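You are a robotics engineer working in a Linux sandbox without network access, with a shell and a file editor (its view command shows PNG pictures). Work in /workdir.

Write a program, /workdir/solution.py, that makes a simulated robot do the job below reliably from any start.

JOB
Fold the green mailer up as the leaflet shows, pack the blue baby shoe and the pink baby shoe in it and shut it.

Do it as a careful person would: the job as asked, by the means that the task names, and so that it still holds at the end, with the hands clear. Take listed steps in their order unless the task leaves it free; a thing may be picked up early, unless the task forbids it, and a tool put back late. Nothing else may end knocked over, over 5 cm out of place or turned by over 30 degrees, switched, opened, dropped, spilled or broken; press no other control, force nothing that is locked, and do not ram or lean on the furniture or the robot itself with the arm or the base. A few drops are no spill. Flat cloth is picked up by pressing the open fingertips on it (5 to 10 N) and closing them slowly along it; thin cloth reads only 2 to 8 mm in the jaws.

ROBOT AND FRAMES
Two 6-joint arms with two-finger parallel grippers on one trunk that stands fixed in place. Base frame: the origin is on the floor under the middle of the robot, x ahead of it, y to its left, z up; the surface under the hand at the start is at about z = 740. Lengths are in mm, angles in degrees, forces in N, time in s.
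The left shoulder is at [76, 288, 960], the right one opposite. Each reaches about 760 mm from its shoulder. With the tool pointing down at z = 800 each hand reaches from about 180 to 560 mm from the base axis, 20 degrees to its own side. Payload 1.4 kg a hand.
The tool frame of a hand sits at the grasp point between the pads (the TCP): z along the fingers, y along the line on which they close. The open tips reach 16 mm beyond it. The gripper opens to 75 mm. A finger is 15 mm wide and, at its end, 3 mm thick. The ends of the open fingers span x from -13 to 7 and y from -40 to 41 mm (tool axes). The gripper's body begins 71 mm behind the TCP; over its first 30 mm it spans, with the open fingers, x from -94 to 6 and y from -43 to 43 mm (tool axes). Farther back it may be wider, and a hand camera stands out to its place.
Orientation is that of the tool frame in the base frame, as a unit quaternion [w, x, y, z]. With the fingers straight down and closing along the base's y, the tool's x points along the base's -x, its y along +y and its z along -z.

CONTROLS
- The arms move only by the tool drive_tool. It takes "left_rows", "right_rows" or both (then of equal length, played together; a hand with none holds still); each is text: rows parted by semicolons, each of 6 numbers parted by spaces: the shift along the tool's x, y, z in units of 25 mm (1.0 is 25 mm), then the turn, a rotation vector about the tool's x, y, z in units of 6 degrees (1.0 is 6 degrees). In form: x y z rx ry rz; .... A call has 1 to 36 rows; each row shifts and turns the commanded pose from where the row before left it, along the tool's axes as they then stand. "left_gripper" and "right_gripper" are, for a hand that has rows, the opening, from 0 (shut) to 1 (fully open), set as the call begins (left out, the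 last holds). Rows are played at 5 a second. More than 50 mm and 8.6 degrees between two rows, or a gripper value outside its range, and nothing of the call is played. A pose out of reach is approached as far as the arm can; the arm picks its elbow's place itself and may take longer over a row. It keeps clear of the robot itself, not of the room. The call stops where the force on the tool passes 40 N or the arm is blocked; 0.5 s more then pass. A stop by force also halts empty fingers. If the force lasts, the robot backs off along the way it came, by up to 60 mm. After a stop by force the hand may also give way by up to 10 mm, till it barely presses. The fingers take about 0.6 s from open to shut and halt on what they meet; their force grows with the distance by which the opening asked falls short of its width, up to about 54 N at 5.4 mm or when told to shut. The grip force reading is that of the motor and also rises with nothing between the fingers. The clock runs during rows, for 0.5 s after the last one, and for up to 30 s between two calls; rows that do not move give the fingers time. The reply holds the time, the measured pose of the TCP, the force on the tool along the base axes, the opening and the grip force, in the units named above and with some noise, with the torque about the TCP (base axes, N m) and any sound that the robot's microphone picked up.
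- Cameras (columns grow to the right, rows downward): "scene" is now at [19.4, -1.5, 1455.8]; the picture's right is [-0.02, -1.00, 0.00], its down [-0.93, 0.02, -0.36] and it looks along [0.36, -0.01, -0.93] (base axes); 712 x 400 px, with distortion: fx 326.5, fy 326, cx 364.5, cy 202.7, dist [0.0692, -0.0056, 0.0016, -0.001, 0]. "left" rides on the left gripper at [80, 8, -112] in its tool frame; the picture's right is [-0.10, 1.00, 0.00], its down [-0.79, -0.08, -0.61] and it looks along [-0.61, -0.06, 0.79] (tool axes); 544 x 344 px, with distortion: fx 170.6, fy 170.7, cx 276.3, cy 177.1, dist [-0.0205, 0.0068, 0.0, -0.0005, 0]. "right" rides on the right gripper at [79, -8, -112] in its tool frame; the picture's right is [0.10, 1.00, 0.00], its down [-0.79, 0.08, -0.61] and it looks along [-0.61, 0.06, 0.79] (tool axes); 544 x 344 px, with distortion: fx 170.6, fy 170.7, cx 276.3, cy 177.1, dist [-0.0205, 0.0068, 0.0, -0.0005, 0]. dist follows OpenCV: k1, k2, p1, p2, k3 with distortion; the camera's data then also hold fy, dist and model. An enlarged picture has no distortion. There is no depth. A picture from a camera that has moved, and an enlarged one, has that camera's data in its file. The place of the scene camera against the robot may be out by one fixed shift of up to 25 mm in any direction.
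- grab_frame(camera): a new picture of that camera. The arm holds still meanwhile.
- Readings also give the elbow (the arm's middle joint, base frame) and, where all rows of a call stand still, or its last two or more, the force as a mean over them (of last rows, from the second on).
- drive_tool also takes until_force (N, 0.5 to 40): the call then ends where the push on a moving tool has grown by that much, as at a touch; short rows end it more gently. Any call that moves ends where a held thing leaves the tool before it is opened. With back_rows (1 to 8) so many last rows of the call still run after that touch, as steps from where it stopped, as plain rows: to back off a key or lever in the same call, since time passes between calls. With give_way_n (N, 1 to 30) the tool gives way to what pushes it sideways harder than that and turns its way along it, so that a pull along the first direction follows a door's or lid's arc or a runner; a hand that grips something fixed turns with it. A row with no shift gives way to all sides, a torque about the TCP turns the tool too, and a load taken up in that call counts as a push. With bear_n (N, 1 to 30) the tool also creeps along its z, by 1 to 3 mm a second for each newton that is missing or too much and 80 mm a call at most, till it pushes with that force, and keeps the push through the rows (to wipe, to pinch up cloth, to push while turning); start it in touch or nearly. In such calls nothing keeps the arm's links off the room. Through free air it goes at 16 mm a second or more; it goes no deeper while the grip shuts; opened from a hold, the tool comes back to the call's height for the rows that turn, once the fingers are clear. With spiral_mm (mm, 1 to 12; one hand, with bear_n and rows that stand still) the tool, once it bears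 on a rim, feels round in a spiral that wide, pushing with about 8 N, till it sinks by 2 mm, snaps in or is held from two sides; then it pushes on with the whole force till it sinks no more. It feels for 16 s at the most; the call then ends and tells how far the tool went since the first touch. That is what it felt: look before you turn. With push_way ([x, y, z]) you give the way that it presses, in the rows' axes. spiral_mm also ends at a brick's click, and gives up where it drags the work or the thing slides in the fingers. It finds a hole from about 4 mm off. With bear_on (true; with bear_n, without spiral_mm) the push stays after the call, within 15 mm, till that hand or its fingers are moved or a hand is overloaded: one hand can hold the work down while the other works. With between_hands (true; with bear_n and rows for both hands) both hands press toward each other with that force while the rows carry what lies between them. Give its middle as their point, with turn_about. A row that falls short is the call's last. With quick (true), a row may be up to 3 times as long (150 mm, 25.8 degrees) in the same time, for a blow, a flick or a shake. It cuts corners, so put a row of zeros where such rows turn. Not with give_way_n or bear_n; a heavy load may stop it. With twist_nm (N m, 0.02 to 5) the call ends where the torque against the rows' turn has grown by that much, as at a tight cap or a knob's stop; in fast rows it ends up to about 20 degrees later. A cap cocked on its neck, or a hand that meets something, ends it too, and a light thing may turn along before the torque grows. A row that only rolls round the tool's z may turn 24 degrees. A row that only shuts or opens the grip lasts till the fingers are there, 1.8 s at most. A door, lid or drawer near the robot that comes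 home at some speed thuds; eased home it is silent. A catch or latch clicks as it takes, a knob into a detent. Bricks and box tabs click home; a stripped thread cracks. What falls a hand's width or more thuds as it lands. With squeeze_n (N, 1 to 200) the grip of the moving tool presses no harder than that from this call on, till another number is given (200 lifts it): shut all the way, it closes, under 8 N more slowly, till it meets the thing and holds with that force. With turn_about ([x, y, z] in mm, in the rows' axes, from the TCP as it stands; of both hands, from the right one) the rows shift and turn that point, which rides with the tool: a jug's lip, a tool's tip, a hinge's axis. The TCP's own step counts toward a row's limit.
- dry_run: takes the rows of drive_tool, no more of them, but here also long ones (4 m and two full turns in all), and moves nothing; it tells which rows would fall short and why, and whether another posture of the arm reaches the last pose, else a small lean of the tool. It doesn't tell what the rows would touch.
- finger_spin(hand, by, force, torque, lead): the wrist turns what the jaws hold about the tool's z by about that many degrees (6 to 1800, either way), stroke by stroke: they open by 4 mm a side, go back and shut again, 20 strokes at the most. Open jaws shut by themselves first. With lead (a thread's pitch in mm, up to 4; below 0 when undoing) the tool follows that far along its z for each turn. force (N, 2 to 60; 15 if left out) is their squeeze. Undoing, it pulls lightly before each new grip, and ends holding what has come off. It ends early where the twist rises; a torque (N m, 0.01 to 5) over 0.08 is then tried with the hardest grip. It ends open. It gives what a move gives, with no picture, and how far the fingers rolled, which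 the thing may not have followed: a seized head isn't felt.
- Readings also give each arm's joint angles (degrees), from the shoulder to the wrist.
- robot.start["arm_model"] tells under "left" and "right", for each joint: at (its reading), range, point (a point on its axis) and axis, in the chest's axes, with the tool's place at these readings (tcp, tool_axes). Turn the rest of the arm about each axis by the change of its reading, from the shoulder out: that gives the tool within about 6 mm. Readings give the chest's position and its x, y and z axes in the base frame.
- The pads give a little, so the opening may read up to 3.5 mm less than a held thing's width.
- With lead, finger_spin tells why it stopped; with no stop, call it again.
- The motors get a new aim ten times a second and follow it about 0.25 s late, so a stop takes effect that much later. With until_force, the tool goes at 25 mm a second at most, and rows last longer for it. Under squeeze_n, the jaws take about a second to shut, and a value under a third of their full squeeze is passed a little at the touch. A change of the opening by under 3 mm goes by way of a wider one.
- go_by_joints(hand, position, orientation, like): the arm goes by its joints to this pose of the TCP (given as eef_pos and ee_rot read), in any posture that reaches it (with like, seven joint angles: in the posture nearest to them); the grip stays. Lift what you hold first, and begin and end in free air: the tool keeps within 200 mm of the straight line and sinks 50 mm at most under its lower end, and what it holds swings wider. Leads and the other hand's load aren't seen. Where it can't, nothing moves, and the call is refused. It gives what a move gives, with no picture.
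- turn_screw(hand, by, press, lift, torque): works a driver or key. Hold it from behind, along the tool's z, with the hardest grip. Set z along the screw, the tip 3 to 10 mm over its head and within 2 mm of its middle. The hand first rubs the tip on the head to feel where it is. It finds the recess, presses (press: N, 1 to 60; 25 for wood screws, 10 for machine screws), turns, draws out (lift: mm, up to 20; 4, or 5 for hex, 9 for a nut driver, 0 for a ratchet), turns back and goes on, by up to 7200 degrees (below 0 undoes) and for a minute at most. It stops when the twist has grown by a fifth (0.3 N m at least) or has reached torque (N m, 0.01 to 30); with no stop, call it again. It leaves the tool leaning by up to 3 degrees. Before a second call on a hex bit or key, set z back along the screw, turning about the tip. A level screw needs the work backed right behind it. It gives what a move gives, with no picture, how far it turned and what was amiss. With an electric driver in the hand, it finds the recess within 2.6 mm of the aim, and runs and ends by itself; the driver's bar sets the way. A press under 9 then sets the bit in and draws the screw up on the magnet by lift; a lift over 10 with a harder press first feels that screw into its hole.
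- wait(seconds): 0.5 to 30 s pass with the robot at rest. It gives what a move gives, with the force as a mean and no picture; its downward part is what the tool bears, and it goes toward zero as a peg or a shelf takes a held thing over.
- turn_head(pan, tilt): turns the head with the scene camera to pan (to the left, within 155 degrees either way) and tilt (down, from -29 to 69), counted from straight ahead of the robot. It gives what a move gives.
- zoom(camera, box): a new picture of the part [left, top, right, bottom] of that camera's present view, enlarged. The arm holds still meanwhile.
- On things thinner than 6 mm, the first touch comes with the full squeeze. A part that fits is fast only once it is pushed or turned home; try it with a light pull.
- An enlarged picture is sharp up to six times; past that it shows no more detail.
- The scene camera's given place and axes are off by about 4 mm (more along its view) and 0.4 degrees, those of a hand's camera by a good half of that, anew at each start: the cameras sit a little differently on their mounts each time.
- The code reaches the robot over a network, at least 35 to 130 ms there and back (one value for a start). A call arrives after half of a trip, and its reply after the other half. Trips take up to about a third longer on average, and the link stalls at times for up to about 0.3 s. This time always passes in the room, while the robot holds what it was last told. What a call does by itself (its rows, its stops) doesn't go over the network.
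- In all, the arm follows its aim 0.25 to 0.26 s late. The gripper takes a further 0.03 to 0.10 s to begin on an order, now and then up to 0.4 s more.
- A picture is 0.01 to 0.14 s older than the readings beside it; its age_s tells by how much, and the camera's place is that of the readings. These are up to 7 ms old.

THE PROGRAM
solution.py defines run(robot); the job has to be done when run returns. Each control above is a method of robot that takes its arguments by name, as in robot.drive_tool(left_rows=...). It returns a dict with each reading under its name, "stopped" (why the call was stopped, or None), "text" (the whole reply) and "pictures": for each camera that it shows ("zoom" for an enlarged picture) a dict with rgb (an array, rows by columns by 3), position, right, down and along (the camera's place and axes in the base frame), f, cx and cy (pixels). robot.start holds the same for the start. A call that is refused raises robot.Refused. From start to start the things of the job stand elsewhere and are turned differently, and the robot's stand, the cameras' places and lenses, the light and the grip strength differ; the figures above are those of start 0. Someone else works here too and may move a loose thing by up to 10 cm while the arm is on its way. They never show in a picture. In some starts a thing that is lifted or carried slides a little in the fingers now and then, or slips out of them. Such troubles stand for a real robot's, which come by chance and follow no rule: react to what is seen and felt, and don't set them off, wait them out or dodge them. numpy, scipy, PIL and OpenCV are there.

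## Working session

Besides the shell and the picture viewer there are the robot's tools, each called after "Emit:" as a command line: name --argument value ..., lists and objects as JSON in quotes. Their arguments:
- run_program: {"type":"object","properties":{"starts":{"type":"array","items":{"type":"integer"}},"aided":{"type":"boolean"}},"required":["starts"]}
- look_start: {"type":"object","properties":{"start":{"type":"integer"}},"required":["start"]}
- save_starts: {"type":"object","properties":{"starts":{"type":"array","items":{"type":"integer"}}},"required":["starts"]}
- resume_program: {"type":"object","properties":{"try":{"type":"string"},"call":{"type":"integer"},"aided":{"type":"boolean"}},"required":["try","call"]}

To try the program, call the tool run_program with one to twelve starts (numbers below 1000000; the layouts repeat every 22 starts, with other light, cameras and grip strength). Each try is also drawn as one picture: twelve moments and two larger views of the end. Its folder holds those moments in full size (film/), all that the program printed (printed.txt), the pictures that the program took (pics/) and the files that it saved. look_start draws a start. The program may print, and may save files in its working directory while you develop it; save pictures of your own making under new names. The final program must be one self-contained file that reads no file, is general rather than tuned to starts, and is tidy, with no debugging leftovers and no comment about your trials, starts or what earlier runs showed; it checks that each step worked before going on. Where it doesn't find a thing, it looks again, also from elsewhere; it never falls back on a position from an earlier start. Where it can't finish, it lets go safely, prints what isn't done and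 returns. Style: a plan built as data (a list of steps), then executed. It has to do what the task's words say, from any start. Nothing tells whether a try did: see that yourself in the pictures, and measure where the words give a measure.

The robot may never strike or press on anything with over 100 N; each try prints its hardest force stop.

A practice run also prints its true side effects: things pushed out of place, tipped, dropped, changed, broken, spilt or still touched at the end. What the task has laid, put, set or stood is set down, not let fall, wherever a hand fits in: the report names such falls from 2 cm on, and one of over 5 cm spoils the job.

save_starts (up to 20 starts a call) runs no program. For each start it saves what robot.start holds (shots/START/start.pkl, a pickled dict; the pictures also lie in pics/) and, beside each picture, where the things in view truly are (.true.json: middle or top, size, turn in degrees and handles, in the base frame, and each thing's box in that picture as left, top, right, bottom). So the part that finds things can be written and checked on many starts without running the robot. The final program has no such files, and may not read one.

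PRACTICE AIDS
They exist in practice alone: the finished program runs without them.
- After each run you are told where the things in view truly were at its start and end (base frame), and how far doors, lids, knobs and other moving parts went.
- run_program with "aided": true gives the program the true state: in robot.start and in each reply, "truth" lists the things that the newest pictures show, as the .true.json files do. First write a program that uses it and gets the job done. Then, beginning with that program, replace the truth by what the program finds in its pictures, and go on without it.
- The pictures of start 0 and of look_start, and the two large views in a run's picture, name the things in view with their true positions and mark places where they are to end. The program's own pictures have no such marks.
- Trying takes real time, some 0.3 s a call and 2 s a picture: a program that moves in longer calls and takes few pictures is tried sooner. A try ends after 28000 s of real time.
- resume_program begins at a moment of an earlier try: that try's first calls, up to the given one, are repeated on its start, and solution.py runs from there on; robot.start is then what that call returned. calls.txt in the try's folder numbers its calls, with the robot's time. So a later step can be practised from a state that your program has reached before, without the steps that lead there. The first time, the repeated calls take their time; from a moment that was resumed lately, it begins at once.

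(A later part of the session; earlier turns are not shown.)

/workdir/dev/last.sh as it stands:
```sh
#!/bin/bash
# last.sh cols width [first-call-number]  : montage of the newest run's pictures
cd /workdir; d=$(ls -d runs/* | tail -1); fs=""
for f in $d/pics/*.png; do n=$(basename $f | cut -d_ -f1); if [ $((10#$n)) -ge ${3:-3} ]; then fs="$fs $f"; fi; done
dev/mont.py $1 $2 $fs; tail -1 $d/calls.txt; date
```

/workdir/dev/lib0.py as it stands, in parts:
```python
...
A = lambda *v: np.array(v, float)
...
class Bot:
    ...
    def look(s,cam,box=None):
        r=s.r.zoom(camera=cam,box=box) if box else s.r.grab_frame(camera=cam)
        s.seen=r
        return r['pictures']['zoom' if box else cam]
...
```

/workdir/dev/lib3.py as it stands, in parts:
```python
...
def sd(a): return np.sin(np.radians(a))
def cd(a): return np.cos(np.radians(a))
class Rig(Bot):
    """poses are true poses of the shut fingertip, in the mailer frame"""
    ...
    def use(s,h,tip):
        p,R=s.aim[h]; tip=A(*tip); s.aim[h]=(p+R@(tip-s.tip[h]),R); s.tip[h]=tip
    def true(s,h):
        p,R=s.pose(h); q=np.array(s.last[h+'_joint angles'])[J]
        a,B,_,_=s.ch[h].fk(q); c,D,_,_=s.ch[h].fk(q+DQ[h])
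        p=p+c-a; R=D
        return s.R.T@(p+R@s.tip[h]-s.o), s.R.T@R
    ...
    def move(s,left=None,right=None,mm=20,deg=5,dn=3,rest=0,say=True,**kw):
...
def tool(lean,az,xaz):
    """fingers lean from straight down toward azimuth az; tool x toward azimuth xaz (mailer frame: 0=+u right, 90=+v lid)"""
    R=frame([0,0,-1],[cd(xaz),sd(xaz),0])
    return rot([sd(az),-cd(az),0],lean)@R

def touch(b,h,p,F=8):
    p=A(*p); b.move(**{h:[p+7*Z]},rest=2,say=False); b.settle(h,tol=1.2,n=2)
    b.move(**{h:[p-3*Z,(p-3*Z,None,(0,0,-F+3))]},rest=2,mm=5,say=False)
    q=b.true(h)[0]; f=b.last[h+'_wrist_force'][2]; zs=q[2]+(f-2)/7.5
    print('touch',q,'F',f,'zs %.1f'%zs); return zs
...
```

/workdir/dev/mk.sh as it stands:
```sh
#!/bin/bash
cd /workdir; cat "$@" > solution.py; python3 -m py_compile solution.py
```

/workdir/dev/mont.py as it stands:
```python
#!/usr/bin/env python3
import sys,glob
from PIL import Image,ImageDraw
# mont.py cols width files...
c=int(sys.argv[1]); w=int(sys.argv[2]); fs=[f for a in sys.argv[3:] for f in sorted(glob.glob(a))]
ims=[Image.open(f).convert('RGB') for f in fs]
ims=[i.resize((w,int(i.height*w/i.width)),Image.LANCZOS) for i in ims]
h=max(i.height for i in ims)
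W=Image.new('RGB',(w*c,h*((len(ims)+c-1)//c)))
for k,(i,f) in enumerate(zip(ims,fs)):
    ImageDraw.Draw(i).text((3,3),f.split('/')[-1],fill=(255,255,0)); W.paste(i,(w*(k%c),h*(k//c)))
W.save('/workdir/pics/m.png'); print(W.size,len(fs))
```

Emit:
run_program --starts '[12,34,56]' --aided true

```text
start 12: the program ran to its end; ended at 53 s after 32 calls; force stops 0; side effects: shoe mailer back is still touched; picture: runs/016_start12/film.png
truly, at the start (base frame, mm): green mailer middle [386.0, -37.0, 741.0], turned -80.0 degrees; blue baby shoe middle [400.0, 349.0, 768.0], turned -22.0 degrees; green mailer inside top [390.0, -37.0, 743.0], turned -80.0 degrees; pink baby shoe middle [468.0, -381.0, 768.0], turned -26.0 degrees; green mailer right front ear middle [309.0, -167.0, 741.0], turned to -0.0 degrees (shut 90.0, open 0.0); green mailer left wall top middle [356.0, 125.0, 741.0], turned to 0.0 degrees (shut 90.0, open 0.0); green mailer left inner wall middle [349.0, 163.0, 741.0], turned to 0.0 degrees (shut 90.0, open 0.0); green mailer left outer wall middle [363.0, 86.0, 741.0], turned to -0.0 degrees (shut 90.0, open 0.0); green mailer left front ear middle [268.0, 57.0, 741.0], turned to -0.0 degrees (shut 90.0, open 0.0); green mailer front wall middle [288.0, -55.0, 741.0], turned to 0.0 degrees (shut 90.0, open 0.0); green mailer right outer wall middle [409.0, -160.0, 741.0], turned to 0.0 degrees (shut 90.0, open 0.0); green mailer right wall top middle [416.0, -199.0, 741.0], turned to 0.0 degrees (shut 90.0, open 0.0); green mailer right inner wall middle [423.0, -238.0, 741.0], turned to 0.0 degrees (shut 90.0, open 0.0); green mailer left back ear middle [463.0, 93.0, 741.0], turned to 0.0 degrees (shut 90.0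, open 0.0); green mailer right back ear middle [504.0, -131.0, 741.0], turned to 0.0 degrees (shut 90.0, open 0.0); green mailer back wall middle [485.0, -19.0, 741.0], turned to -0.0 degrees (shut 90.0, open 0.0)
truly, at the end (base frame, mm): green mailer middle [386.0, -38.0, 741.0], turned -80.0 degrees; blue baby shoe middle [400.0, 349.0, 768.0], turned -22.0 degrees; green mailer inside top [390.0, -37.0, 743.0], turned -80.0 degrees; pink baby shoe middle [468.0, -381.0, 768.0], turned -26.0 degrees; green mailer back wall middle [485.0, -19.0, 741.0], turned to -0.0 degrees (shut 90.0, open 0.0); green mailer right back ear middle [504.0, -131.0, 744.0], turned to 4.5 degrees (shut 90.0, open 0.0); green mailer left back ear middle [463.0, 92.0, 742.0], turned to 0.0 degrees (shut 90.0, open 0.0); green mailer lid middle [582.0, -1.0, 741.0], turned to 0.0 degrees (shut 90.0, open 0.0); green mailer right outer wall middle [409.0, -160.0, 742.0], turned to 0.0 degrees (shut 90.0, open 0.0); green mailer right lid wing middle [602.0, -104.0, 742.0], turned to 0.0 degrees (shut 90.0, open 0.0); green mailer left outer wall middle [364.0, 85.0, 742.0], turned to 0.0 degrees (shut 90.0, open 0.0); green mailer left lid wing middle [564.0, 101.0, 742.0], turned to 0.0 degrees (shut 90.0, open 0.0); green mailer right wall top middle [416.0, -200.0, 742.0], turned to -0.0 degrees (shut 90.0, open 0.0); green mailer left wall top middle [356.0, 125.0, 742.0], turned to -0.0 degrees (shut 90.0, open 0.0); green mailer right inner wall middle [423.0, -238.0, 742.0], turned to -0.0 degrees (shut 90.0, open 0.0); green mailer front wall middle [288.0, -56.0, 742.0], turned to -0.0 degrees (shut 90.0, open 0.0)
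truly, parts that move: green mailer right front ear turns from 90 (shut) to 0 (open) degrees: -0 at the start, -0 to -0 on the way, -0 at the end; green mailer left wall top turns from 90 (shut) to 0 (open) degrees: 0 at the start, 0 to 0 on the way, -0 at the end; green mailer left inner wall turns from 90 (shut) to 0 (open) degrees: 0 at the start, 0 to 0 on the way, 0 at the end; green mailer left outer wall turns from 90 (shut) to 0 (open) degrees: -0 at the start, -0 to -0 on the way, 0 at the end; green mailer left front ear turns from 90 (shut) to 0 (open) degrees: -0 at the start, -0 to -0 on the way, -0 at the end; green mailer front wall turns from 90 (shut) to 0 (open) degrees: 0 at the start, 0 to 0 on the way, -0 at the end; green mailer right outer wall turns from 90 (shut) to 0 (open) degrees: 0 at the start, 0 to 0 on the way, 0 at the end; green mailer right wall top turns from 90 (shut) to 0 (open) degrees: 0 at the start, 0 to 0 on the way, -0 at the end
t7 l aim [ 0. 90. -7.] err [-3.5 -7.4  5.6] F [-0.1  5.3  6.4] w 0.1
touch [152.   94.3  -3.2] F 11.0 zs -2.0
t19 r aim [146.5  95.   -2. ] err [-7.2 -0.4  0.6] F [6.8 4.7 3.8] w 0.0
t23 r aim [125.3  95.   43.4] err [-13.5  -2.9 -10.2] F [ 0.3  0.4 -2.1] w 0.0
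    rbear=4 ([386.0, -37.0, 742.0], -80.0, 0)
t25 r aim [112.4  95.   44.2] err [-3.7 -0.8 -5. ] F [ 0.6 -0.  -1.8] w 0.0
    rbear=4 ([386.0, -37.0, 741.0], -80.0, 0)
t28 r aim [155.   95.   23.9] err [-4.8  0.7  1.4] F [-0.7  0.5  0.9] w 0.0
    rbear=4 ([386.0, -37.0, 741.0], -80.0, 0)
t31 r aim [87.2 95.  52.6] err [-3.3  2.1  1. ] F [ 0.7 -0.5 -0.4] w 0.0
    rbear=4 ([386.0, -37.0, 741.0], -80.0, 0)
t35 r aim [155.   95.   23.9] err [-4.4 -0.8  0.9] F [0.3 0.5 0.7] w 0.0
    rbear=4 ([386.0, -37.0, 741.0], -80.0, 0)
t40 r aim [61.1 95.  47.2] err [-4.  -0.1  0.3] F [ 2.6 -5.5 -0.3] w 0.0
    rbear=4 ([386.0, -37.0, 741.0], -80.0, 0)
t45 r aim [155.   95.   23.9] err [-2.9  0.   1.1] F [-0.8 -1.2  0.8] w 0.0
    rbear=4 ([386.0, -37.0, 741.0], -80.0, 0)
t51 r aim [41.3 95.  29.5] err [-1.1 -1.8  3.3] F [ 2.9 -5.6  2.3] w 0.0
    rbear=4 ([386.0, -38.0, 741.0], -80.0, 0)
['right hand out of reach, approached as far as the arm can: row 1 (row 1: the arm would meet the other arm; short by 8.0 mm and 0.0 degrees)']
t52 r aim [155.   95.   23.9] err [-114.9   -1.8    8.8] F [ 3.3 -5.   2.1] w 0.0
    rbear=4 ([386.0, -38.0, 741.0], -80.0, 0)
['right hand out of reach, approached as far as the arm can: row 1 (row 1: the arm would meet the other arm; short by 10.0 mm and 0.0 degrees)']

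start 34: the program ran to its end; ended at 24 s after 15 calls; force stops 0; side effects: shoe mailer is still touched; picture: runs/016_start34/film.png
truly, at the start (base frame, mm): green mailer middle [386.0, -37.0, 741.0], turned -80.0 degrees; blue baby shoe middle [400.0, 349.0, 768.0], turned -22.0 degrees; green mailer inside top [390.0, -37.0, 743.0], turned -80.0 degrees; pink baby shoe middle [468.0, -381.0, 768.0], turned -26.0 degrees; green mailer left wall top middle [356.0, 125.0, 741.0], turned to 0.0 degrees (shut 90.0, open 0.0); green mailer left inner wall middle [349.0, 163.0, 741.0], turned to 0.0 degrees (shut 90.0, open 0.0); green mailer left outer wall middle [363.0, 86.0, 741.0], turned to -0.0 degrees (shut 90.0, open 0.0); green mailer left front ear middle [268.0, 57.0, 741.0], turned to -0.0 degrees (shut 90.0, open 0.0); green mailer left back ear middle [463.0, 93.0, 741.0], turned to 0.0 degrees (shut 90.0, open 0.0); green mailer right front ear middle [309.0, -167.0, 741.0], turned to -0.0 degrees (shut 90.0, open 0.0); green mailer front wall middle [288.0, -55.0, 741.0], turned to 0.0 degrees (shut 90.0, open 0.0); green mailer right outer wall middle [409.0, -160.0, 741.0], turned to 0.0 degrees (shut 90.0, open 0.0); green mailer right wall top middle [416.0, -199.0, 741.0], turned to 0.0 degrees (shut 90.0, open 0.0); green mailer back wall middle [485.0, -19.0, 741.0], turned to -0.0 degrees (shut 90.0, open 0.0); green mailer right inner wall middle [423.0, -238.0, 741.0], turned to 0.0 degrees (shut 90.0, open 0.0); green mailer left lid wing middle [564.0, 102.0, 741.0], turned to 0.0 degrees (shut 90.0, open 0.0)
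truly, at the end (base frame, mm): green mailer middle [386.0, -37.0, 741.0], turned -80.0 degrees; blue baby shoe middle [400.0, 349.0, 768.0], turned -22.0 degrees; green mailer inside top [390.0, -36.0, 743.0], turned -80.0 degrees; pink baby shoe middle [468.0, -381.0, 768.0], turned -26.0 degrees; green mailer left inner wall middle [349.0, 164.0, 742.0], turned to -0.1 degrees (shut 90.0, open 0.0); green mailer right outer wall middle [409.0, -160.0, 741.0], turned to 0.0 degrees (shut 90.0, open 0.0); green mailer front wall middle [288.0, -55.0, 741.0], turned to 0.0 degrees (shut 90.0, open 0.0); green mailer left wall top middle [356.0, 125.0, 742.0], turned to -0.3 degrees (shut 90.0, open 0.0); green mailer back wall middle [485.0, -19.0, 741.0], turned to 0.0 degrees (shut 90.0, open 0.0); green mailer right front ear middle [309.0, -167.0, 742.0], turned to 0.0 degrees (shut 90.0, open 0.0); green mailer right back ear middle [504.0, -131.0, 741.0], turned to 0.0 degrees (shut 90.0, open 0.0); green mailer right wall top middle [416.0, -199.0, 742.0], turned to -0.0 degrees (shut 90.0, open 0.0); green mailer left outer wall middle [364.0, 86.0, 742.0], turned to 0.3 degrees (shut 90.0, open 0.0); green mailer left front ear middle [268.0, 57.0, 742.0], turned to 0.0 degrees (shut 90.0, open 0.0); green mailer right inner wall middle [423.0, -238.0, 742.0], turned to -0.0 degrees (shut 90.0, open 0.0); green mailer left back ear middle [463.0, 93.0, 742.0], turned to 0.0 degrees (shut 90.0, open 0.0)
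truly, parts that move: green mailer left wall top turns from 90 (shut) to 0 (open) degrees: 0 at the start, -0.3 to 0 on the way, -0.3 at the end; green mailer left inner wall turns from 90 (shut) to 0 (open) degrees: 0 at the start, -0.1 to 0 on the way, -0.1 at the end; green mailer left outer wall turns from 90 (shut) to 0 (open) degrees: -0 at the start, -0 to 0.3 on the way, 0.3 at the end; green mailer left front ear turns from 90 (shut) to 0 (open) degrees: -0 at the start, -0 to -0 on the way, 0 at the end; green mailer left back ear turns from 90 (shut) to 0 (open) degrees: 0 at the start, 0 to 0 on the way, 0 at the end; green mailer right front ear turns from 90 (shut) to 0 (open) degrees: -0 at the start, -0 to -0 on the way, 0 at the end; green mailer front wall turns from 90 (shut) to 0 (open) degrees: 0 at the start, 0 to 0 on the way, 0 at the end; green mailer right outer wall turns from 90 (shut) to 0 (open) degrees: 0 at the start, 0 to 0 on the way, 0 at the end
t7 r aim [20.  0. -7.] err [ 1.4 -2.8  8.2] F [ 4.2 -1.4 19.4] w 0.0
touch [-245.7    1.    -3.7] F 10.9 zs -2.5
t18 l aim [-239.8    0.    -2.5] err [-0.3  0.3  0. ] F [-7.2 -0.3  2.3] w 0.0
t23 l aim [-219.8    0.    72.1] err [17.1  2.2 -1.4] F [ 0.3  0.4 -0.7] w 0.0
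     ([386.0, -37.0, 741.0], -80.0, 0)
t24 l aim [-259.8    0.    42.1] err [ 3.6 -1.5 -1.7] F [ 0.8  1.3 -0.4] w 0.0
     ([386.0, -37.0, 741.0], -80.0, 0)

start 56: the program ran to its end; ended at 37 s after 22 calls; force stops 0; side effects: shoe mailer is still touched; picture: runs/016_start56/film.png
truly, at the start (base frame, mm): green mailer middle [386.0, -37.0, 741.0], turned -80.0 degrees; blue baby shoe middle [400.0, 349.0, 768.0], turned -22.0 degrees; green mailer inside top [390.0, -37.0, 743.0], turned -80.0 degrees; pink baby shoe middle [468.0, -381.0, 768.0], turned -26.0 degrees; green mailer left wall top middle [356.0, 125.0, 741.0], turned to 0.0 degrees (shut 90.0, open 0.0); green mailer left inner wall middle [349.0, 163.0, 741.0], turned to 0.0 degrees (shut 90.0, open 0.0); green mailer left outer wall middle [363.0, 86.0, 741.0], turned to -0.0 degrees (shut 90.0, open 0.0); green mailer left front ear middle [268.0, 57.0, 741.0], turned to -0.0 degrees (shut 90.0, open 0.0); green mailer left back ear middle [463.0, 93.0, 741.0], turned to 0.0 degrees (shut 90.0, open 0.0); green mailer right front ear middle [309.0, -167.0, 741.0], turned to -0.0 degrees (shut 90.0, open 0.0); green mailer front wall middle [288.0, -55.0, 741.0], turned to 0.0 degrees (shut 90.0, open 0.0); green mailer right outer wall middle [409.0, -160.0, 741.0], turned to 0.0 degrees (shut 90.0, open 0.0); green mailer right wall top middle [416.0, -199.0, 741.0], turned to 0.0 degrees (shut 90.0, open 0.0); green mailer right inner wall middle [423.0, -238.0, 741.0], turned to 0.0 degrees (shut 90.0, open 0.0); green mailer back wall middle [485.0, -19.0, 741.0], turned to -0.0 degrees (shut 90.0, open 0.0); green mailer right back ear middle [504.0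, -131.0, 741.0], turned to 0.0 degrees (shut 90.0, open 0.0)
truly, at the end (base frame, mm): green mailer middle [389.0, -39.0, 741.0], turned -79.0 degrees; blue baby shoe middle [400.0, 349.0, 768.0], turned -22.0 degrees; green mailer inside top [393.0, -38.0, 743.0], turned -79.0 degrees; pink baby shoe middle [468.0, -381.0, 768.0], turned -26.0 degrees; green mailer back wall middle [487.0, -19.0, 741.0], turned to 0.0 degrees (shut 90.0, open 0.0); green mailer left outer wall middle [364.0, 84.0, 741.0], turned to 0.0 degrees (shut 90.0, open 0.0); green mailer front wall middle [290.0, -59.0, 742.0], turned to 0.9 degrees (shut 90.0, open 0.0); green mailer right front ear middle [314.0, -170.0, 742.0], turned to -0.0 degrees (shut 90.0, open 0.0); green mailer left back ear middle [463.0, 92.0, 742.0], turned to 0.0 degrees (shut 90.0, open 0.0); green mailer right outer wall middle [413.0, -161.0, 741.0], turned to 0.0 degrees (shut 90.0, open 0.0); green mailer left wall top middle [356.0, 123.0, 742.0], turned to -0.0 degrees (shut 90.0, open 0.0); green mailer left front ear middle [269.0, 53.0, 742.0], turned to 0.0 degrees (shut 90.0, open 0.0); green mailer right wall top middle [421.0, -200.0, 742.0], turned to -0.0 degrees (shut 90.0, open 0.0); green mailer right back ear middle [508.0, -131.0, 742.0], turned to 0.0 degrees (shut 90.0, open 0.0); green mailer left inner wall middle [348.0, 161.0, 742.0], turned to -0.0 degrees (shut 90.0, open 0.0); green mailer lid middle [584.0, 1.0, 742.0], turned to -0.0 degrees (shut 90.0, open 0.0)
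truly, parts that move: green mailer left wall top turns from 90 (shut) to 0 (open) degrees: 0 at the start, 0 to 0 on the way, -0 at the end; green mailer left inner wall turns from 90 (shut) to 0 (open) degrees: 0 at the start, 0 to 0 on the way, -0 at the end; green mailer left outer wall turns from 90 (shut) to 0 (open) degrees: -0 at the start, -0 to -0 on the way, 0 at the end; green mailer left front ear turns from 90 (shut) to 0 (open) degrees: -0 at the start, -0 to -0 on the way, 0 at the end; green mailer left back ear turns from 90 (shut) to 0 (open) degrees: 0 at the start, 0 to 0 on the way, 0 at the end; green mailer right front ear turns from 90 (shut) to 0 (open) degrees: -0 at the start, -0 to -0 on the way, -0 at the end; green mailer front wall turns from 90 (shut) to 0 (open) degrees: 0 at the start, 0 to 0.9 on the way, 0.9 at the end; green mailer right outer wall turns from 90 (shut) to 0 (open) degrees: 0 at the start, 0 to 0 on the way, 0 at the end
t7 l aim [-20.  20.  -7.] err [-2.5 -2.1  6.8] F [-3.5 -0.1 13.1] w 0.1
touch [  52.3 -146.5   -1.9] F 17.6 zs 0.2
t20 r aim [  50.  -139.     0.2] err [3.8 3.8 1.2] F [ 0.4 -3.7 -1.9] w 0.0
t24 r aim [  50.  -113.2   55.6] err [ 1.3  9.9 -0.2] F [ 0.  -1.1 -1.2] w 0.0
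    fwall=0 ([389.0, -39.0, 741.0], -79.0, 0)
t27 r aim [ 50.  -66.7  65.6] err [2.  2.7 0.3] F [ 2.2 -2.7 -0.5] w 0.0
    fwall=0 ([389.0, -39.0, 741.0], -79.0, 0)
t31 r aim [  50.  -146.8   28.3] err [0.7 0.  0.6] F [ 0.1 -0.1  0.1] w 0.0
    fwall=0 ([389.0, -39.0, 741.0], -79.0, 0)
['right hand out of reach, approached as far as the arm can: row 12 (row 12: the arm would meet the other arm; short by 6.0 mm and 0.0 degrees)']
t35 r aim [ 50.  -34.1  58.5] err [  2.7 -21.3   7.4] F [ 1.1 -2.4 -0.1] w 0.0
    fwall=0 ([389.0, -39.0, 741.0], -79.0, 0)
['right hand out of reach, approached as far as the arm can: row 1 (row 1: the arm would meet the other arm; short by 8.0 mm and 0.0 degrees)']
t36 r aim [  50.  -146.8   28.3] err [ 2.8 91.2 37.5] F [ 0.8 -2.9  0.4] w 0.0
    fwall=0 ([389.0, -39.0, 741.0], -79.0, 0)
['right hand out of reach, approached as far as the arm can: row 1 (row 1: the arm would meet the other arm; short by 12.0 mm and 0.0 degrees)']
```

```bash
cd /workdir; cat > dev/e.py <<'E'
import os
def ang(b,key):
    return ' '.join('%.1f'%t['now'] for k in key for t in b.seen['truth'] if t['name'].endswith(k))
def run(robot):
    b=Rig(robot,(386,-37),-80)
    robot.turn_head(pan=0,tilt=60); b.scene=b.look('scene')
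    b.move(right=[((20,0,60),tool(25,150,-70))],rg=0,say=False)
    b.move(right=[(20,0,12),(20,0,-8)],mm=10,rest=2)
    h='left'; d=A(-1,0,0); w=30
    for e,lean,key in ((A(-236.8,0,0),20,['left outer wall','left wall top','left inner wall']),(A(-143.5,-95,0),40,['left front ear','front wall']),(A(-143.5,95,0),20,['left back ear','back wall'])):
        R=tool(lean,0,-90); sg=np.sign(R[:,1]@d)
        b.use(h,(-1,sg*(w/2+1),16))
        b.move(left=[(e+10*d+40*Z,R,(0,0,0))],lg=w/75,say=False)
        zs=touch(b,h,e+8*d,F=6)
        def step(p,F,**k):
            b.move(left=[(p,None,F)],rest=1,say=False,**k); b.look('left',[215,115,335,191])
            print(p-e,F,'is',b.true(h)[0]-e,'F',b.R.T@A(*b.last[h+'_wrist_force']),ang(b,key))
        step(e-2*d+zs*Z,-3*d-3*Z,mm=3)
        step(e-2*d+zs*Z,-5*d,dn=1)
        for z in (2,4,7,12,20): step(e-3*d+(zs+z)*Z,-5*d,mm=1)
        b.move(left=[(e+20*d+20*Z,None,(0,0,0)),e+20*d+50*Z],say=False)
        b.look('left',[215,115,335,191]); print('after',ang(b,key))
E
dev/mk.sh dev/lib0.py dev/lib2.py dev/lib3.py dev/e.py
```

```text
(no output)
```

Emit:
run_program --starts '[12]' --aided true

```text
start 12: the program ran to its end; ended at 69 s after 66 calls; force stops 0; side effects: shoe mailer is still touched; picture: runs/017_start12/film.png
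truly, at the start (base frame, mm): green mailer middle [386.0, -37.0, 741.0], turned -80.0 degrees; blue baby shoe middle [400.0, 349.0, 768.0], turned -22.0 degrees; green mailer inside top [390.0, -37.0, 743.0], turned -80.0 degrees; pink baby shoe middle [468.0, -381.0, 768.0], turned -26.0 degrees; green mailer right front ear middle [309.0, -167.0, 741.0], turned to -0.0 degrees (shut 90.0, open 0.0); green mailer left wall top middle [356.0, 125.0, 741.0], turned to 0.0 degrees (shut 90.0, open 0.0); green mailer left inner wall middle [349.0, 163.0, 741.0], turned to 0.0 degrees (shut 90.0, open 0.0); green mailer left outer wall middle [363.0, 86.0, 741.0], turned to -0.0 degrees (shut 90.0, open 0.0); green mailer left front ear middle [268.0, 57.0, 741.0], turned to -0.0 degrees (shut 90.0, open 0.0); green mailer front wall middle [288.0, -55.0, 741.0], turned to 0.0 degrees (shut 90.0, open 0.0); green mailer right outer wall middle [409.0, -160.0, 741.0], turned to 0.0 degrees (shut 90.0, open 0.0); green mailer right wall top middle [416.0, -199.0, 741.0], turned to 0.0 degrees (shut 90.0, open 0.0); green mailer right inner wall middle [423.0, -238.0, 741.0], turned to 0.0 degrees (shut 90.0, open 0.0); green mailer left back ear middle [463.0, 93.0, 741.0], turned to 0.0 degrees (shut 90.0, open 0.0); green mailer right back ear middle [504.0, -131.0, 741.0], turned to 0.0 degrees (shut 90.0, open 0.0); green mailer back wall middle [485.0, -19.0, 741.0], turned to -0.0 degrees (shut 90.0, open 0.0)
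truly, at the end (base frame, mm): green mailer middle [387.0, -36.0, 741.0], turned -80.0 degrees; blue baby shoe middle [400.0, 349.0, 768.0], turned -22.0 degrees; green mailer inside top [390.0, -35.0, 743.0], turned -80.0 degrees; pink baby shoe middle [468.0, -381.0, 768.0], turned -26.0 degrees; green mailer left back ear middle [464.0, 94.0, 742.0], turned to 0.0 degrees (shut 90.0, open 0.0); green mailer right outer wall middle [409.0, -159.0, 741.0], turned to 0.0 degrees (shut 90.0, open 0.0); green mailer front wall middle [288.0, -54.0, 741.0], turned to 0.0 degrees (shut 90.0, open 0.0); green mailer back wall middle [486.0, -18.0, 741.0], turned to 0.0 degrees (shut 90.0, open 0.0); green mailer left wall top middle [357.0, 126.0, 742.0], turned to 0.3 degrees (shut 90.0, open 0.0); green mailer left outer wall middle [364.0, 87.0, 741.0], turned to 0.0 degrees (shut 90.0, open 0.0); green mailer right front ear middle [309.0, -166.0, 742.0], turned to 0.0 degrees (shut 90.0, open 0.0); green mailer left inner wall middle [350.0, 165.0, 742.0], turned to 0.4 degrees (shut 90.0, open 0.0); green mailer left lid wing middle [564.0, 103.0, 742.0], turned to -0.0 degrees (shut 90.0, open 0.0); green mailer right wall top middle [416.0, -198.0, 742.0], turned to -0.0 degrees (shut 90.0, open 0.0); green mailer right back ear middle [505.0, -130.0, 742.0], turned to 0.0 degrees (shut 90.0, open 0.0); green mailer left front ear middle [268.0, 58.0, 742.0], turned to 0.0 degrees (shut 90.0, open 0.0)
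truly, parts that move: green mailer right front ear turns from 90 (shut) to 0 (open) degrees: -0 at the start, -0 to -0 on the way, 0 at the end; green mailer left wall top turns from 90 (shut) to 0 (open) degrees: 0 at the start, 0 to 4.9 on the way, 0.3 at the end; green mailer left inner wall turns from 90 (shut) to 0 (open) degrees: 0 at the start, 0 to 4.7 on the way, 0.4 at the end; green mailer left outer wall turns from 90 (shut) to 0 (open) degrees: -0 at the start, -0 to 1.6 on the way, 0 at the end; green mailer left front ear turns from 90 (shut) to 0 (open) degrees: -0 at the start, -0 to -0 on the way, 0 at the end; green mailer front wall turns from 90 (shut) to 0 (open) degrees: 0 at the start, 0 to 0 on the way, 0 at the end; green mailer right outer wall turns from 90 (shut) to 0 (open) degrees: 0 at the start, 0 to 0 on the way, 0 at the end; green mailer right wall top turns from 90 (shut) to 0 (open) degrees: 0 at the start, 0 to 0 on the way, -0 at the end
t7 r aim [20.  0. -8.] err [ 0.5 -5.6  9.3] F [ 7.9 -5.4 27. ] w 0.0
touch [-245.7   -1.2   -3.1] F 6.5 zs -2.5
[ 2.   0.  -2.5] [ 3. -0. -3.] is [-6.7 -1.8 -3.2] F [-10.1   0.7  14.3] 0.0 -0.0 -0.0
[ 2.   0.  -2.5] [ 5. -0. -0.] is [-2.6 -1.8 -2.5] F [-6.3  0.9  3.2] 0.0 -0.0 -0.0
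[ 3.   0.  -0.5] [ 5. -0. -0.] is [-2.5 -1.7 -2.1] F [-6.6  3.4  1.5] 0.0 -0.0 -0.0
[3.  0.  1.5] [ 5. -0. -0.] is [-2.2 -1.6 -1.6] F [-7.7  3.  -1.5] 0.0 -0.0 -0.0
[3.  0.  4.5] [ 5. -0. -0.] is [-2.1 -1.2  0.7] F [-8.3  0.3 -2.8] 0.8 -0.0 -0.0
[3.  0.  9.5] [ 5. -0. -0.] is [-2.1 -1.3  6. ] F [-6.9  0.4 -1.2] 1.5 1.5 1.3
[ 3.   0.  17.5] [ 5. -0. -0.] is [-1.2 -1.  15.2] F [-6.  -0.5 -1.9] 1.6 4.9 4.7
after 0.0 0.3 0.5
["left hand out of reach, approached as far as the arm can: row 2 (row 2: the arm would meet the robot's body; short by 13.0 mm and 0.0 degrees)"]
["left hand out of reach, approached as far as the arm can: row 1 (row 1: the arm would meet the robot's body; short by 10.0 mm and 0.0 degrees)"]
["left hand out of reach, approached as far as the arm can: row 1 (row 1: the arm would meet the robot's body; short by 11.0 mm and 0.0 degrees)"]
["left hand out of reach, approached as far as the arm can: row 1 (row 1: the arm would meet the robot's body; short by 5.0 mm and 0.0 degrees)"]
touch [-150.3  -92.2   18.9] F 2.2 zs 18.9
[ 2.   0.  18.9] [ 3. -0. -3.] is [ 7.4  4.9 44.4] F [ 0.1  1.8 -2.3] 0.0 0.0
[ 2.   0.  18.9] [ 5. -0. -0.] is [12.1  1.1 49.1] F [-0.3 -0.4 -0.6] 0.0 0.0
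[ 3.   0.  20.9] [ 5. -0. -0.] is [14.1  2.9 52.1] F [-0.1  1.6 -2.2] 0.0 0.0
[ 3.   0.  22.9] [ 5. -0. -0.] is [15.2  4.4 55.1] F [-0.7 -0.5 -1.4] 0.0 0.0
[ 3.   0.  25.9] [ 5. -0. -0.] is [16.   5.5 58.3] F [-0.7 -0.4 -2. ] 0.0 0.0
[ 3.   0.  30.9] [ 5. -0. -0.] is [16.2  5.3 62.4] F [ 0.2  0.3 -3. ] 0.0 0.0
[ 3.   0.  38.9] [ 5. -0. -0.] is [15.5  5.4 71.1] F [ 0.4  0.5 -0.7] 0.0 0.0
after 0.0 0.0
touch [-153.3   94.6   -4.4] F 5.2 zs -4.0
[ 2.  0. -4.] [ 3. -0. -3.] is [-3.3 -2.5 -4. ] F [-5.1  2.1  8. ] -0.0 0.0
[ 2.  0. -4.] [ 5. -0. -0.] is [-2.3 -2.4 -3.2] F [-6.6 -3.4  2.1] 0.0 0.0
[ 3.  0. -2.] [ 5. -0. -0.] is [-1.7 -2.4 -2.5] F [-9.  -3.2  1.3] 0.6 0.0
[ 3.  0. -0.] [ 5. -0. -0.] is [-1.4 -2.1 -1.3] F [-8.2 -1.3 -0.2] 1.0 0.0
[3. 0. 3.] [ 5. -0. -0.] is [-1.8 -1.8 -0.5] F [-5.   4.1 -2.4] 1.4 0.0
[3. 0. 8.] [ 5. -0. -0.] is [-1.8 -1.7  3.1] F [-4.5  1.  -2.4] 4.7 0.0
[ 3.  0. 16.] [ 5. -0. -0.] is [13.  -1.8 17.6] F [-0.6  0.6 -1.7] 0.0 0.0
after 0.0 0.0
```

```bash
cd /workdir; dev/last.sh 8 240
```

```text
(1920, 456) 24
66 69.2 s zoom
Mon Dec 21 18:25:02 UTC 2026
```

View /workdir/pics/m.png

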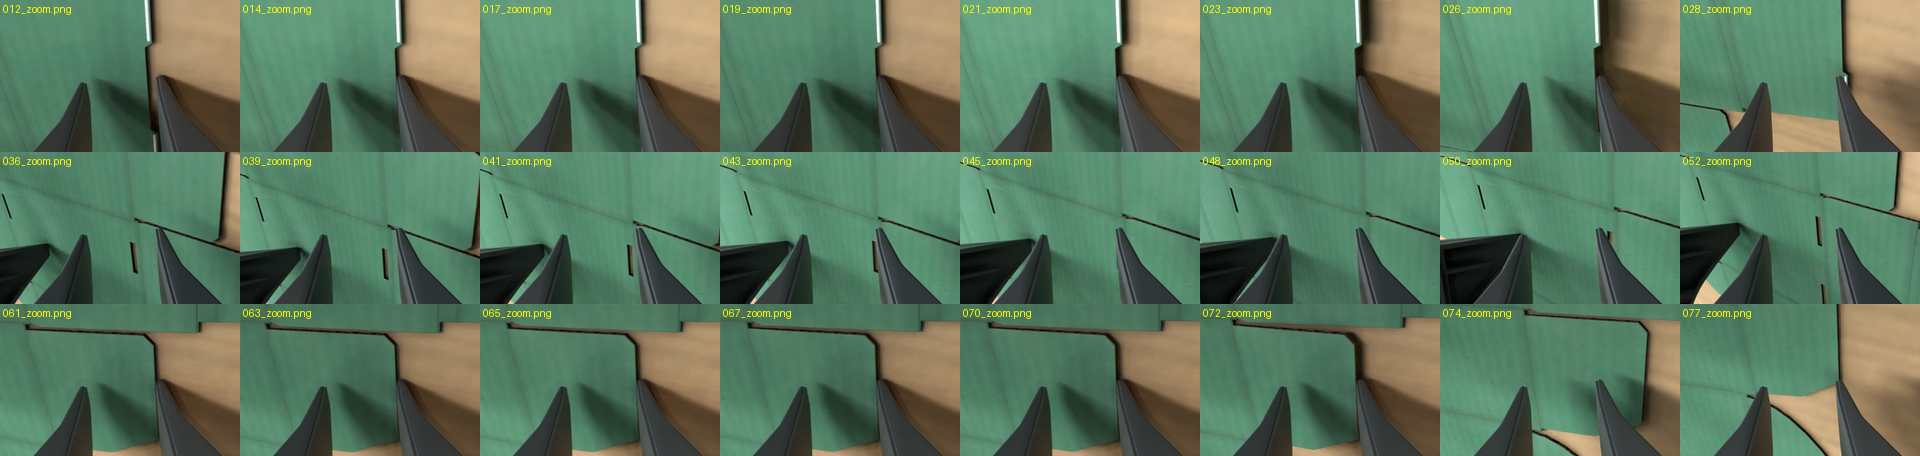

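```bash
cd /workdir; cat > dev/e.py <<'E'
import os
def ang(b,key):
    return ' '.join('%.1f'%t['now'] for k in key for t in b.seen['truth'] if t['name'].endswith(k))
def run(robot):
    b=Rig(robot,(386,-37),-80)
    robot.turn_head(pan=0,tilt=60); b.scene=b.look('scene')
    b.move(left=[((-30,0,60),tool(25,30,-110))],lg=0,say=False)
    b.move(left=[(-30,0,12),(-30,0,-9)],mm=10,rest=2)
    h='right'; d=A(1,0,0); w=30
    for e,L,lean,key,tops in ((A(143.5,-95,0),59.3,20,['right front ear','front wall'],(45,70,95,120)),(A(236.8,0,0),149,20,['right outer wall','right wall top','right inner wall'],()),(A(143.5,95,0),59.3,20,['right back ear','back wall'],())):
        R=tool(lean,180,-90); sg=np.sign(R[:,1]@d)
        b.use(h,(-1,sg*(w/2+1),16))
        b.move(right=[(e+10*d+40*Z,R,(0,0,0))],rg=w/75,say=False)
        zs=touch(b,h,e+7*d,F=6)
        def step(*p,**k):
            b.move(right=list(p),say=False,**k); b.look(h,[175,75,375,201])
            print(b.aim[h][0]-e,b.F[h],'is',b.true(h)[0]-e,'F',b.R.T@A(*b.last[h+'_wrist_force']),ang(b,key))
        step((e+zs*Z,None,-2*d-Z),(e-2*d+zs*Z,None,-5*d),(e-2*d+zs*Z,None,-11*d),dn=2)
        step((e-2*d+(zs+12)*Z,None,-11*d),mm=4)
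        c=e-L*d+(zs+1.3)*Z
        at=lambda a,r=L:(c+r*(cd(a)*d+sd(a)*Z)+10*R[:,2],None,(0,0,0))
        if not tops: step((e-10*d+30*Z,None,(0,0,0))); step(e+15*d+20*Z); b.move(right=[e+20*d+60*Z],say=False)
        for top in tops:
            step(*[at(a) for a in np.arange(35,top+1,5)],rest=1)
            step(*[at(a) for a in np.arange(top,30,-5)],at(25,L+10),at(15,L+12),rest=1)
        if tops: b.move(right=[e+30*d+20*Z,e+30*d+80*Z],say=False); step(e+30*d+80*Z)
E
dev/mk.sh dev/lib0.py dev/lib2.py dev/lib3.py dev/e.py
```

```text
(no output)
```

Emit:
run_program --starts '[12]' --aided true

```text
start 12: the program ran to its end; ended at 75 s after 58 calls; force stops 0; side effects: shoe mailer is still touched; picture: runs/018_start12/film.png
truly, at the start (base frame, mm): green mailer middle [386.0, -37.0, 741.0], turned -80.0 degrees; blue baby shoe middle [400.0, 349.0, 768.0], turned -22.0 degrees; green mailer inside top [390.0, -37.0, 743.0], turned -80.0 degrees; pink baby shoe middle [468.0, -381.0, 768.0], turned -26.0 degrees; green mailer right front ear middle [309.0, -167.0, 741.0], turned to -0.0 degrees (shut 90.0, open 0.0); green mailer left wall top middle [356.0, 125.0, 741.0], turned to 0.0 degrees (shut 90.0, open 0.0); green mailer left inner wall middle [349.0, 163.0, 741.0], turned to 0.0 degrees (shut 90.0, open 0.0); green mailer left outer wall middle [363.0, 86.0, 741.0], turned to -0.0 degrees (shut 90.0, open 0.0); green mailer left front ear middle [268.0, 57.0, 741.0], turned to -0.0 degrees (shut 90.0, open 0.0); green mailer front wall middle [288.0, -55.0, 741.0], turned to 0.0 degrees (shut 90.0, open 0.0); green mailer right outer wall middle [409.0, -160.0, 741.0], turned to 0.0 degrees (shut 90.0, open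 0.0); green mailer right wall top middle [416.0, -199.0, 741.0], turned to 0.0 degrees (shut 90.0, open 0.0); green mailer right inner wall middle [423.0, -238.0, 741.0], turned to 0.0 degrees (shut 90.0, open 0.0); green mailer left back ear middle [463.0, 93.0, 741.0], turned to 0.0 degrees (shut 90.0, open 0.0); green mailer right back ear middle [504.0, -131.0, 741.0], turned to 0.0 degrees (shut 90.0, open 0.0); green mailer back wall middle [485.0, -19.0, 741.0], turned to -0.0 degrees (shut 90.0, open 0.0)
truly, at the end (base frame, mm): green mailer middle [388.0, -38.0, 741.0], turned -78.0 degrees; blue baby shoe middle [400.0, 349.0, 768.0], turned -22.0 degrees; green mailer inside top [392.0, -37.0, 743.0], turned -78.0 degrees; pink baby shoe middle [468.0, -381.0, 768.0], turned -26.0 degrees; green mailer left outer wall middle [363.0, 84.0, 742.0], turned to 0.1 degrees (shut 90.0, open 0.0); green mailer right back ear middle [509.0, -129.0, 742.0], turned to -0.0 degrees (shut 90.0, open 0.0); green mailer front wall middle [290.0, -58.0, 742.0], turned to 0.0 degrees (shut 90.0, open 0.0); green mailer back wall middle [487.0, -17.0, 742.0], turned to 0.1 degrees (shut 90.0, open 0.0); green mailer right wall top middle [422.0, -199.0, 742.0], turned to 0.1 degrees (shut 90.0, open 0.0); green mailer right outer wall middle [414.0, -160.0, 742.0], turned to 0.1 degrees (shut 90.0, open 0.0); green mailer left front ear middle [268.0, 53.0, 742.0], turned to 0.0 degrees (shut 90.0, open 0.0); green mailer left wall top middle [355.0, 123.0, 742.0], turned to -0.0 degrees (shut 90.0, open 0.0); green mailer right inner wall middle [430.0, -238.0, 742.0], turned to 0.2 degrees (shut 90.0, open 0.0); green mailer left back ear middle [462.0, 94.0, 742.0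], turned to 0.0 degrees (shut 90.0, open 0.0); green mailer right lid wing middle [605.0, -99.0, 742.0], turned to -0.0 degrees (shut 90.0, open 0.0); green mailer left inner wall middle [347.0, 162.0, 742.0], turned to -0.0 degrees (shut 90.0, open 0.0)
truly, parts that move: green mailer right front ear turns from 90 (shut) to 0 (open) degrees: -0 at the start, -0 to 9.4 on the way, 0.4 at the end; green mailer left wall top turns from 90 (shut) to 0 (open) degrees: 0 at the start, 0 to 0 on the way, -0 at the end; green mailer left inner wall turns from 90 (shut) to 0 (open) degrees: 0 at the start, 0 to 0 on the way, -0 at the end; green mailer left outer wall turns from 90 (shut) to 0 (open) degrees: -0 at the start, -0 to 0.1 on the way, 0.1 at the end; green mailer left front ear turns from 90 (shut) to 0 (open) degrees: -0 at the start, -0 to -0 on the way, 0 at the end; green mailer front wall turns from 90 (shut) to 0 (open) degrees: 0 at the start, 0 to 0 on the way, 0 at the end; green mailer right outer wall turns from 90 (shut) to 0 (open) degrees: 0 at the start, 0 to 1.7 on the way, 0.1 at the end; green mailer right wall top turns from 90 (shut) to 0 (open) degrees: 0 at the start, 0 to 0.2 on the way, 0.1 at the end
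t7 l aim [-30.   0.  -9.] err [-3.2 -3.   8.7] F [-10.9  -2.5  22.8] w 0.1
touch [149.7 -96.7  -2.1] F 10.9 zs -0.9
[-2.   0.  -0.9] [-11.  -0.  -0.] is [-2.5 -1.1 -1.1] F [10.9 -0.1  3.6] -0.0 0.0
[-2.   0.  11.1] [-11.  -0.  -0.] is [-3.  -0.9  9.3] F [ 9.6  2.1 -0.9] 9.4 0.0
[-20.8   0.   32.9] [0. 0. 0.] is [-22.2  -0.9  31.5] F [ 0.9  0.1 -1.7] 0.4 0.0
[6.2 0.  9.5] [0. 0. 0.] is [ 2.3 -2.1 11.3] F [ 0.  -0.3  1.1] 0.4 0.0
[-42.4   0.   46.7] [0. 0. 0.] is [-44.9  -0.1  45.4] F [ 1.1 -1.1 -0.7] 0.4 0.0
[6.2 0.  9.5] [0. 0. 0.] is [ 2.1 -0.2 10.7] F [-0.4 -1.   0.9] 0.4 0.0
[-67.9   0.   50.1] [0. 0. 0.] is [-69.6  -2.8  50.5] F [-0.2 -1.3 -0.7] 0.4 0.0
[6.2 0.  9.5] [0. 0. 0.] is [ 3.8 -1.6 10.5] F [ 0.3 -0.5  1. ] 0.4 0.0
[-92.4   0.   42.4] [0. 0. 0.] is [-94.3  -1.9  43.7] F [ 1.3 -2.3  0.6] 0.4 0.0
[6.2 0.  9.5] [0. 0. 0.] is [ 5.1  0.1 10.1] F [ 0.1 -0.1  2.1] 0.4 0.0
[30.  0. 80.] [0. 0. 0.] is [29.7 -2.2 79.5] F [-1.3  0.3 -2.4] 0.4 0.0
touch [243.1  -0.9  -2.8] F 12.0 zs -1.4
[-2.   0.  -1.4] [-11.  -0.  -0.] is [-3.9 -1.8 -1.3] F [13.9  2.5  7.2] 0.0 -0.0 -0.0
[-2.   0.  10.6] [-11.  -0.  -0.] is [-4.  -1.1  4.5] F [12.8 -1.6 -1.9] 1.7 0.2 -0.0
[-10.   0.  30.] [0. 0. 0.] is [-7.8 -0.6 24.4] F [ 0.3  0.  -1.7] -0.0 0.1 0.2
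[15.  0. 20.] [0. 0. 0.] is [16.  -0.2 17.8] F [-1.2 -1.9  0.9] 0.0 0.1 0.2
touch [150.3  94.4  -2.4] F 7.5 zs -1.7
[-2.   0.  -1.7] [-11.  -0.  -0.] is [-7.3 -0.3 -0.4] F [12.1  6.   3.8] -0.0 0.0
[-2.   0.  10.3] [-11.  -0.  -0.] is [-9.1  2.7  6.5] F [10.7  1.6 -1.9] 5.4 0.1
[-10.   0.  30.] [0. 0. 0.] is [-14.    1.5  27.4] F [ 0.7 -1.4 -0.6] -0.0 0.1
[15.  0. 20.] [0. 0. 0.] is [11.4  1.6 23.1] F [-0.3 -3.7 -0.2] -0.0 0.1
```

```bash
cd /workdir; dev/last.sh 6 300
```

```text
(1800, 760) 19
58 74.7 s drive_tool
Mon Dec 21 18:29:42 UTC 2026
```

View /workdir/pics/m.png

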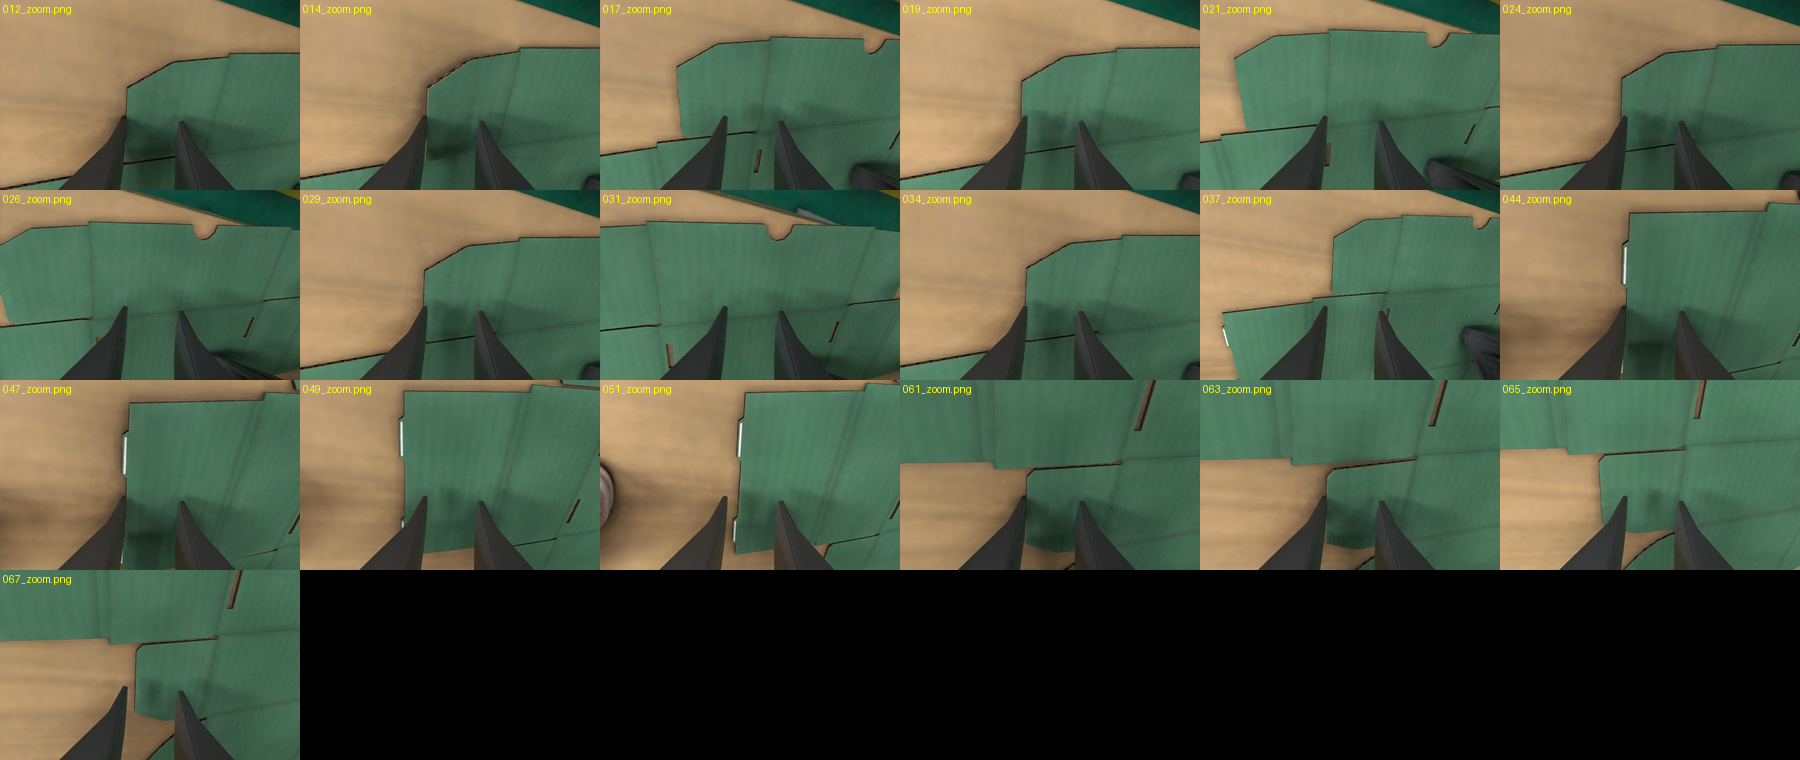

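```bash
cd /workdir; cat > dev/e.py <<'E'
import os
def ang(b,key):
    return ' '.join('%.1f'%t['now'] for k in key for t in b.seen['truth'] if t['name'].endswith(k))
def run(robot):
    b=Rig(robot,(386,-37),-80)
    robot.turn_head(pan=0,tilt=60); b.scene=b.look('scene')
    b.move(left=[((-30,0,60),tool(25,30,-110))],lg=0,say=False)
    b.move(left=[(-30,0,12),(-30,0,-9)],mm=10,rest=2)
    h='right'; d=A(1,0,0); w=30
    for e,L,lean,key,first,tops in ((A(143.5,-95,0),59.3,20,['right front ear','front wall'],60,(70,95,120,140)),(A(236.8,0,0),149,20,['right outer wall','right wall top','right inner wall'],30,()),(A(143.5,95,0),59.3,20,['right back ear','back wall'],30,())):
        R=tool(lean,180,-90); sg=np.sign(R[:,1]@d)
        b.use(h,(-1,sg*(w/2+1),16))
        b.move(right=[(e+10*d+40*Z,R,(0,0,0))],rg=w/75,say=False)
        zs=touch(b,h,e+7*d,F=6)
        def step(*p,**k):
            b.move(right=list(p),say=False,**k); b.look(h,[175,75,375,201])
            print(b.aim[h][0]-e,b.F[h],'is',b.true(h)[0]-e,'F',b.R.T@A(*b.last[h+'_wrist_force']),ang(b,key))
        c=e-L*d+(zs+1.3)*Z; r=lambda a:cd(a)*d+sd(a)*Z
        step((e+zs*Z,None,-2*d-Z),(e-2*d+zs*Z,None,-5*d),(e-2*d+zs*Z,None,-8*d),*[(c+(L-2)*r(a)-1.3*Z,None,-8*r(a)) for a in np.arange(5,first+1,5)],dn=2,mm=6)
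        step((c+(L+3)*r(first),None,(0,0,0)),c+(L+15)*r(first),c+(L+15)*r(first/2),c+(L+15)*d+5*Z)
        at=lambda a,q=L:(c+q*r(a)+8*R[:,2],None,(0,0,0))
        for top in tops:
            step(*[at(a) for a in np.arange(12,top+1,6)],rest=1)
            step(*[at(a) for a in np.arange(top,30,-5)],at(25,L+10),at(12,L+12),rest=1)
        b.move(right=[e+30*d+20*Z,e+30*d+80*Z],say=False); step(e+30*d+80*Z)
E
dev/mk.sh dev/lib0.py dev/lib2.py dev/lib3.py dev/e.py
```

```text
(no output)
```

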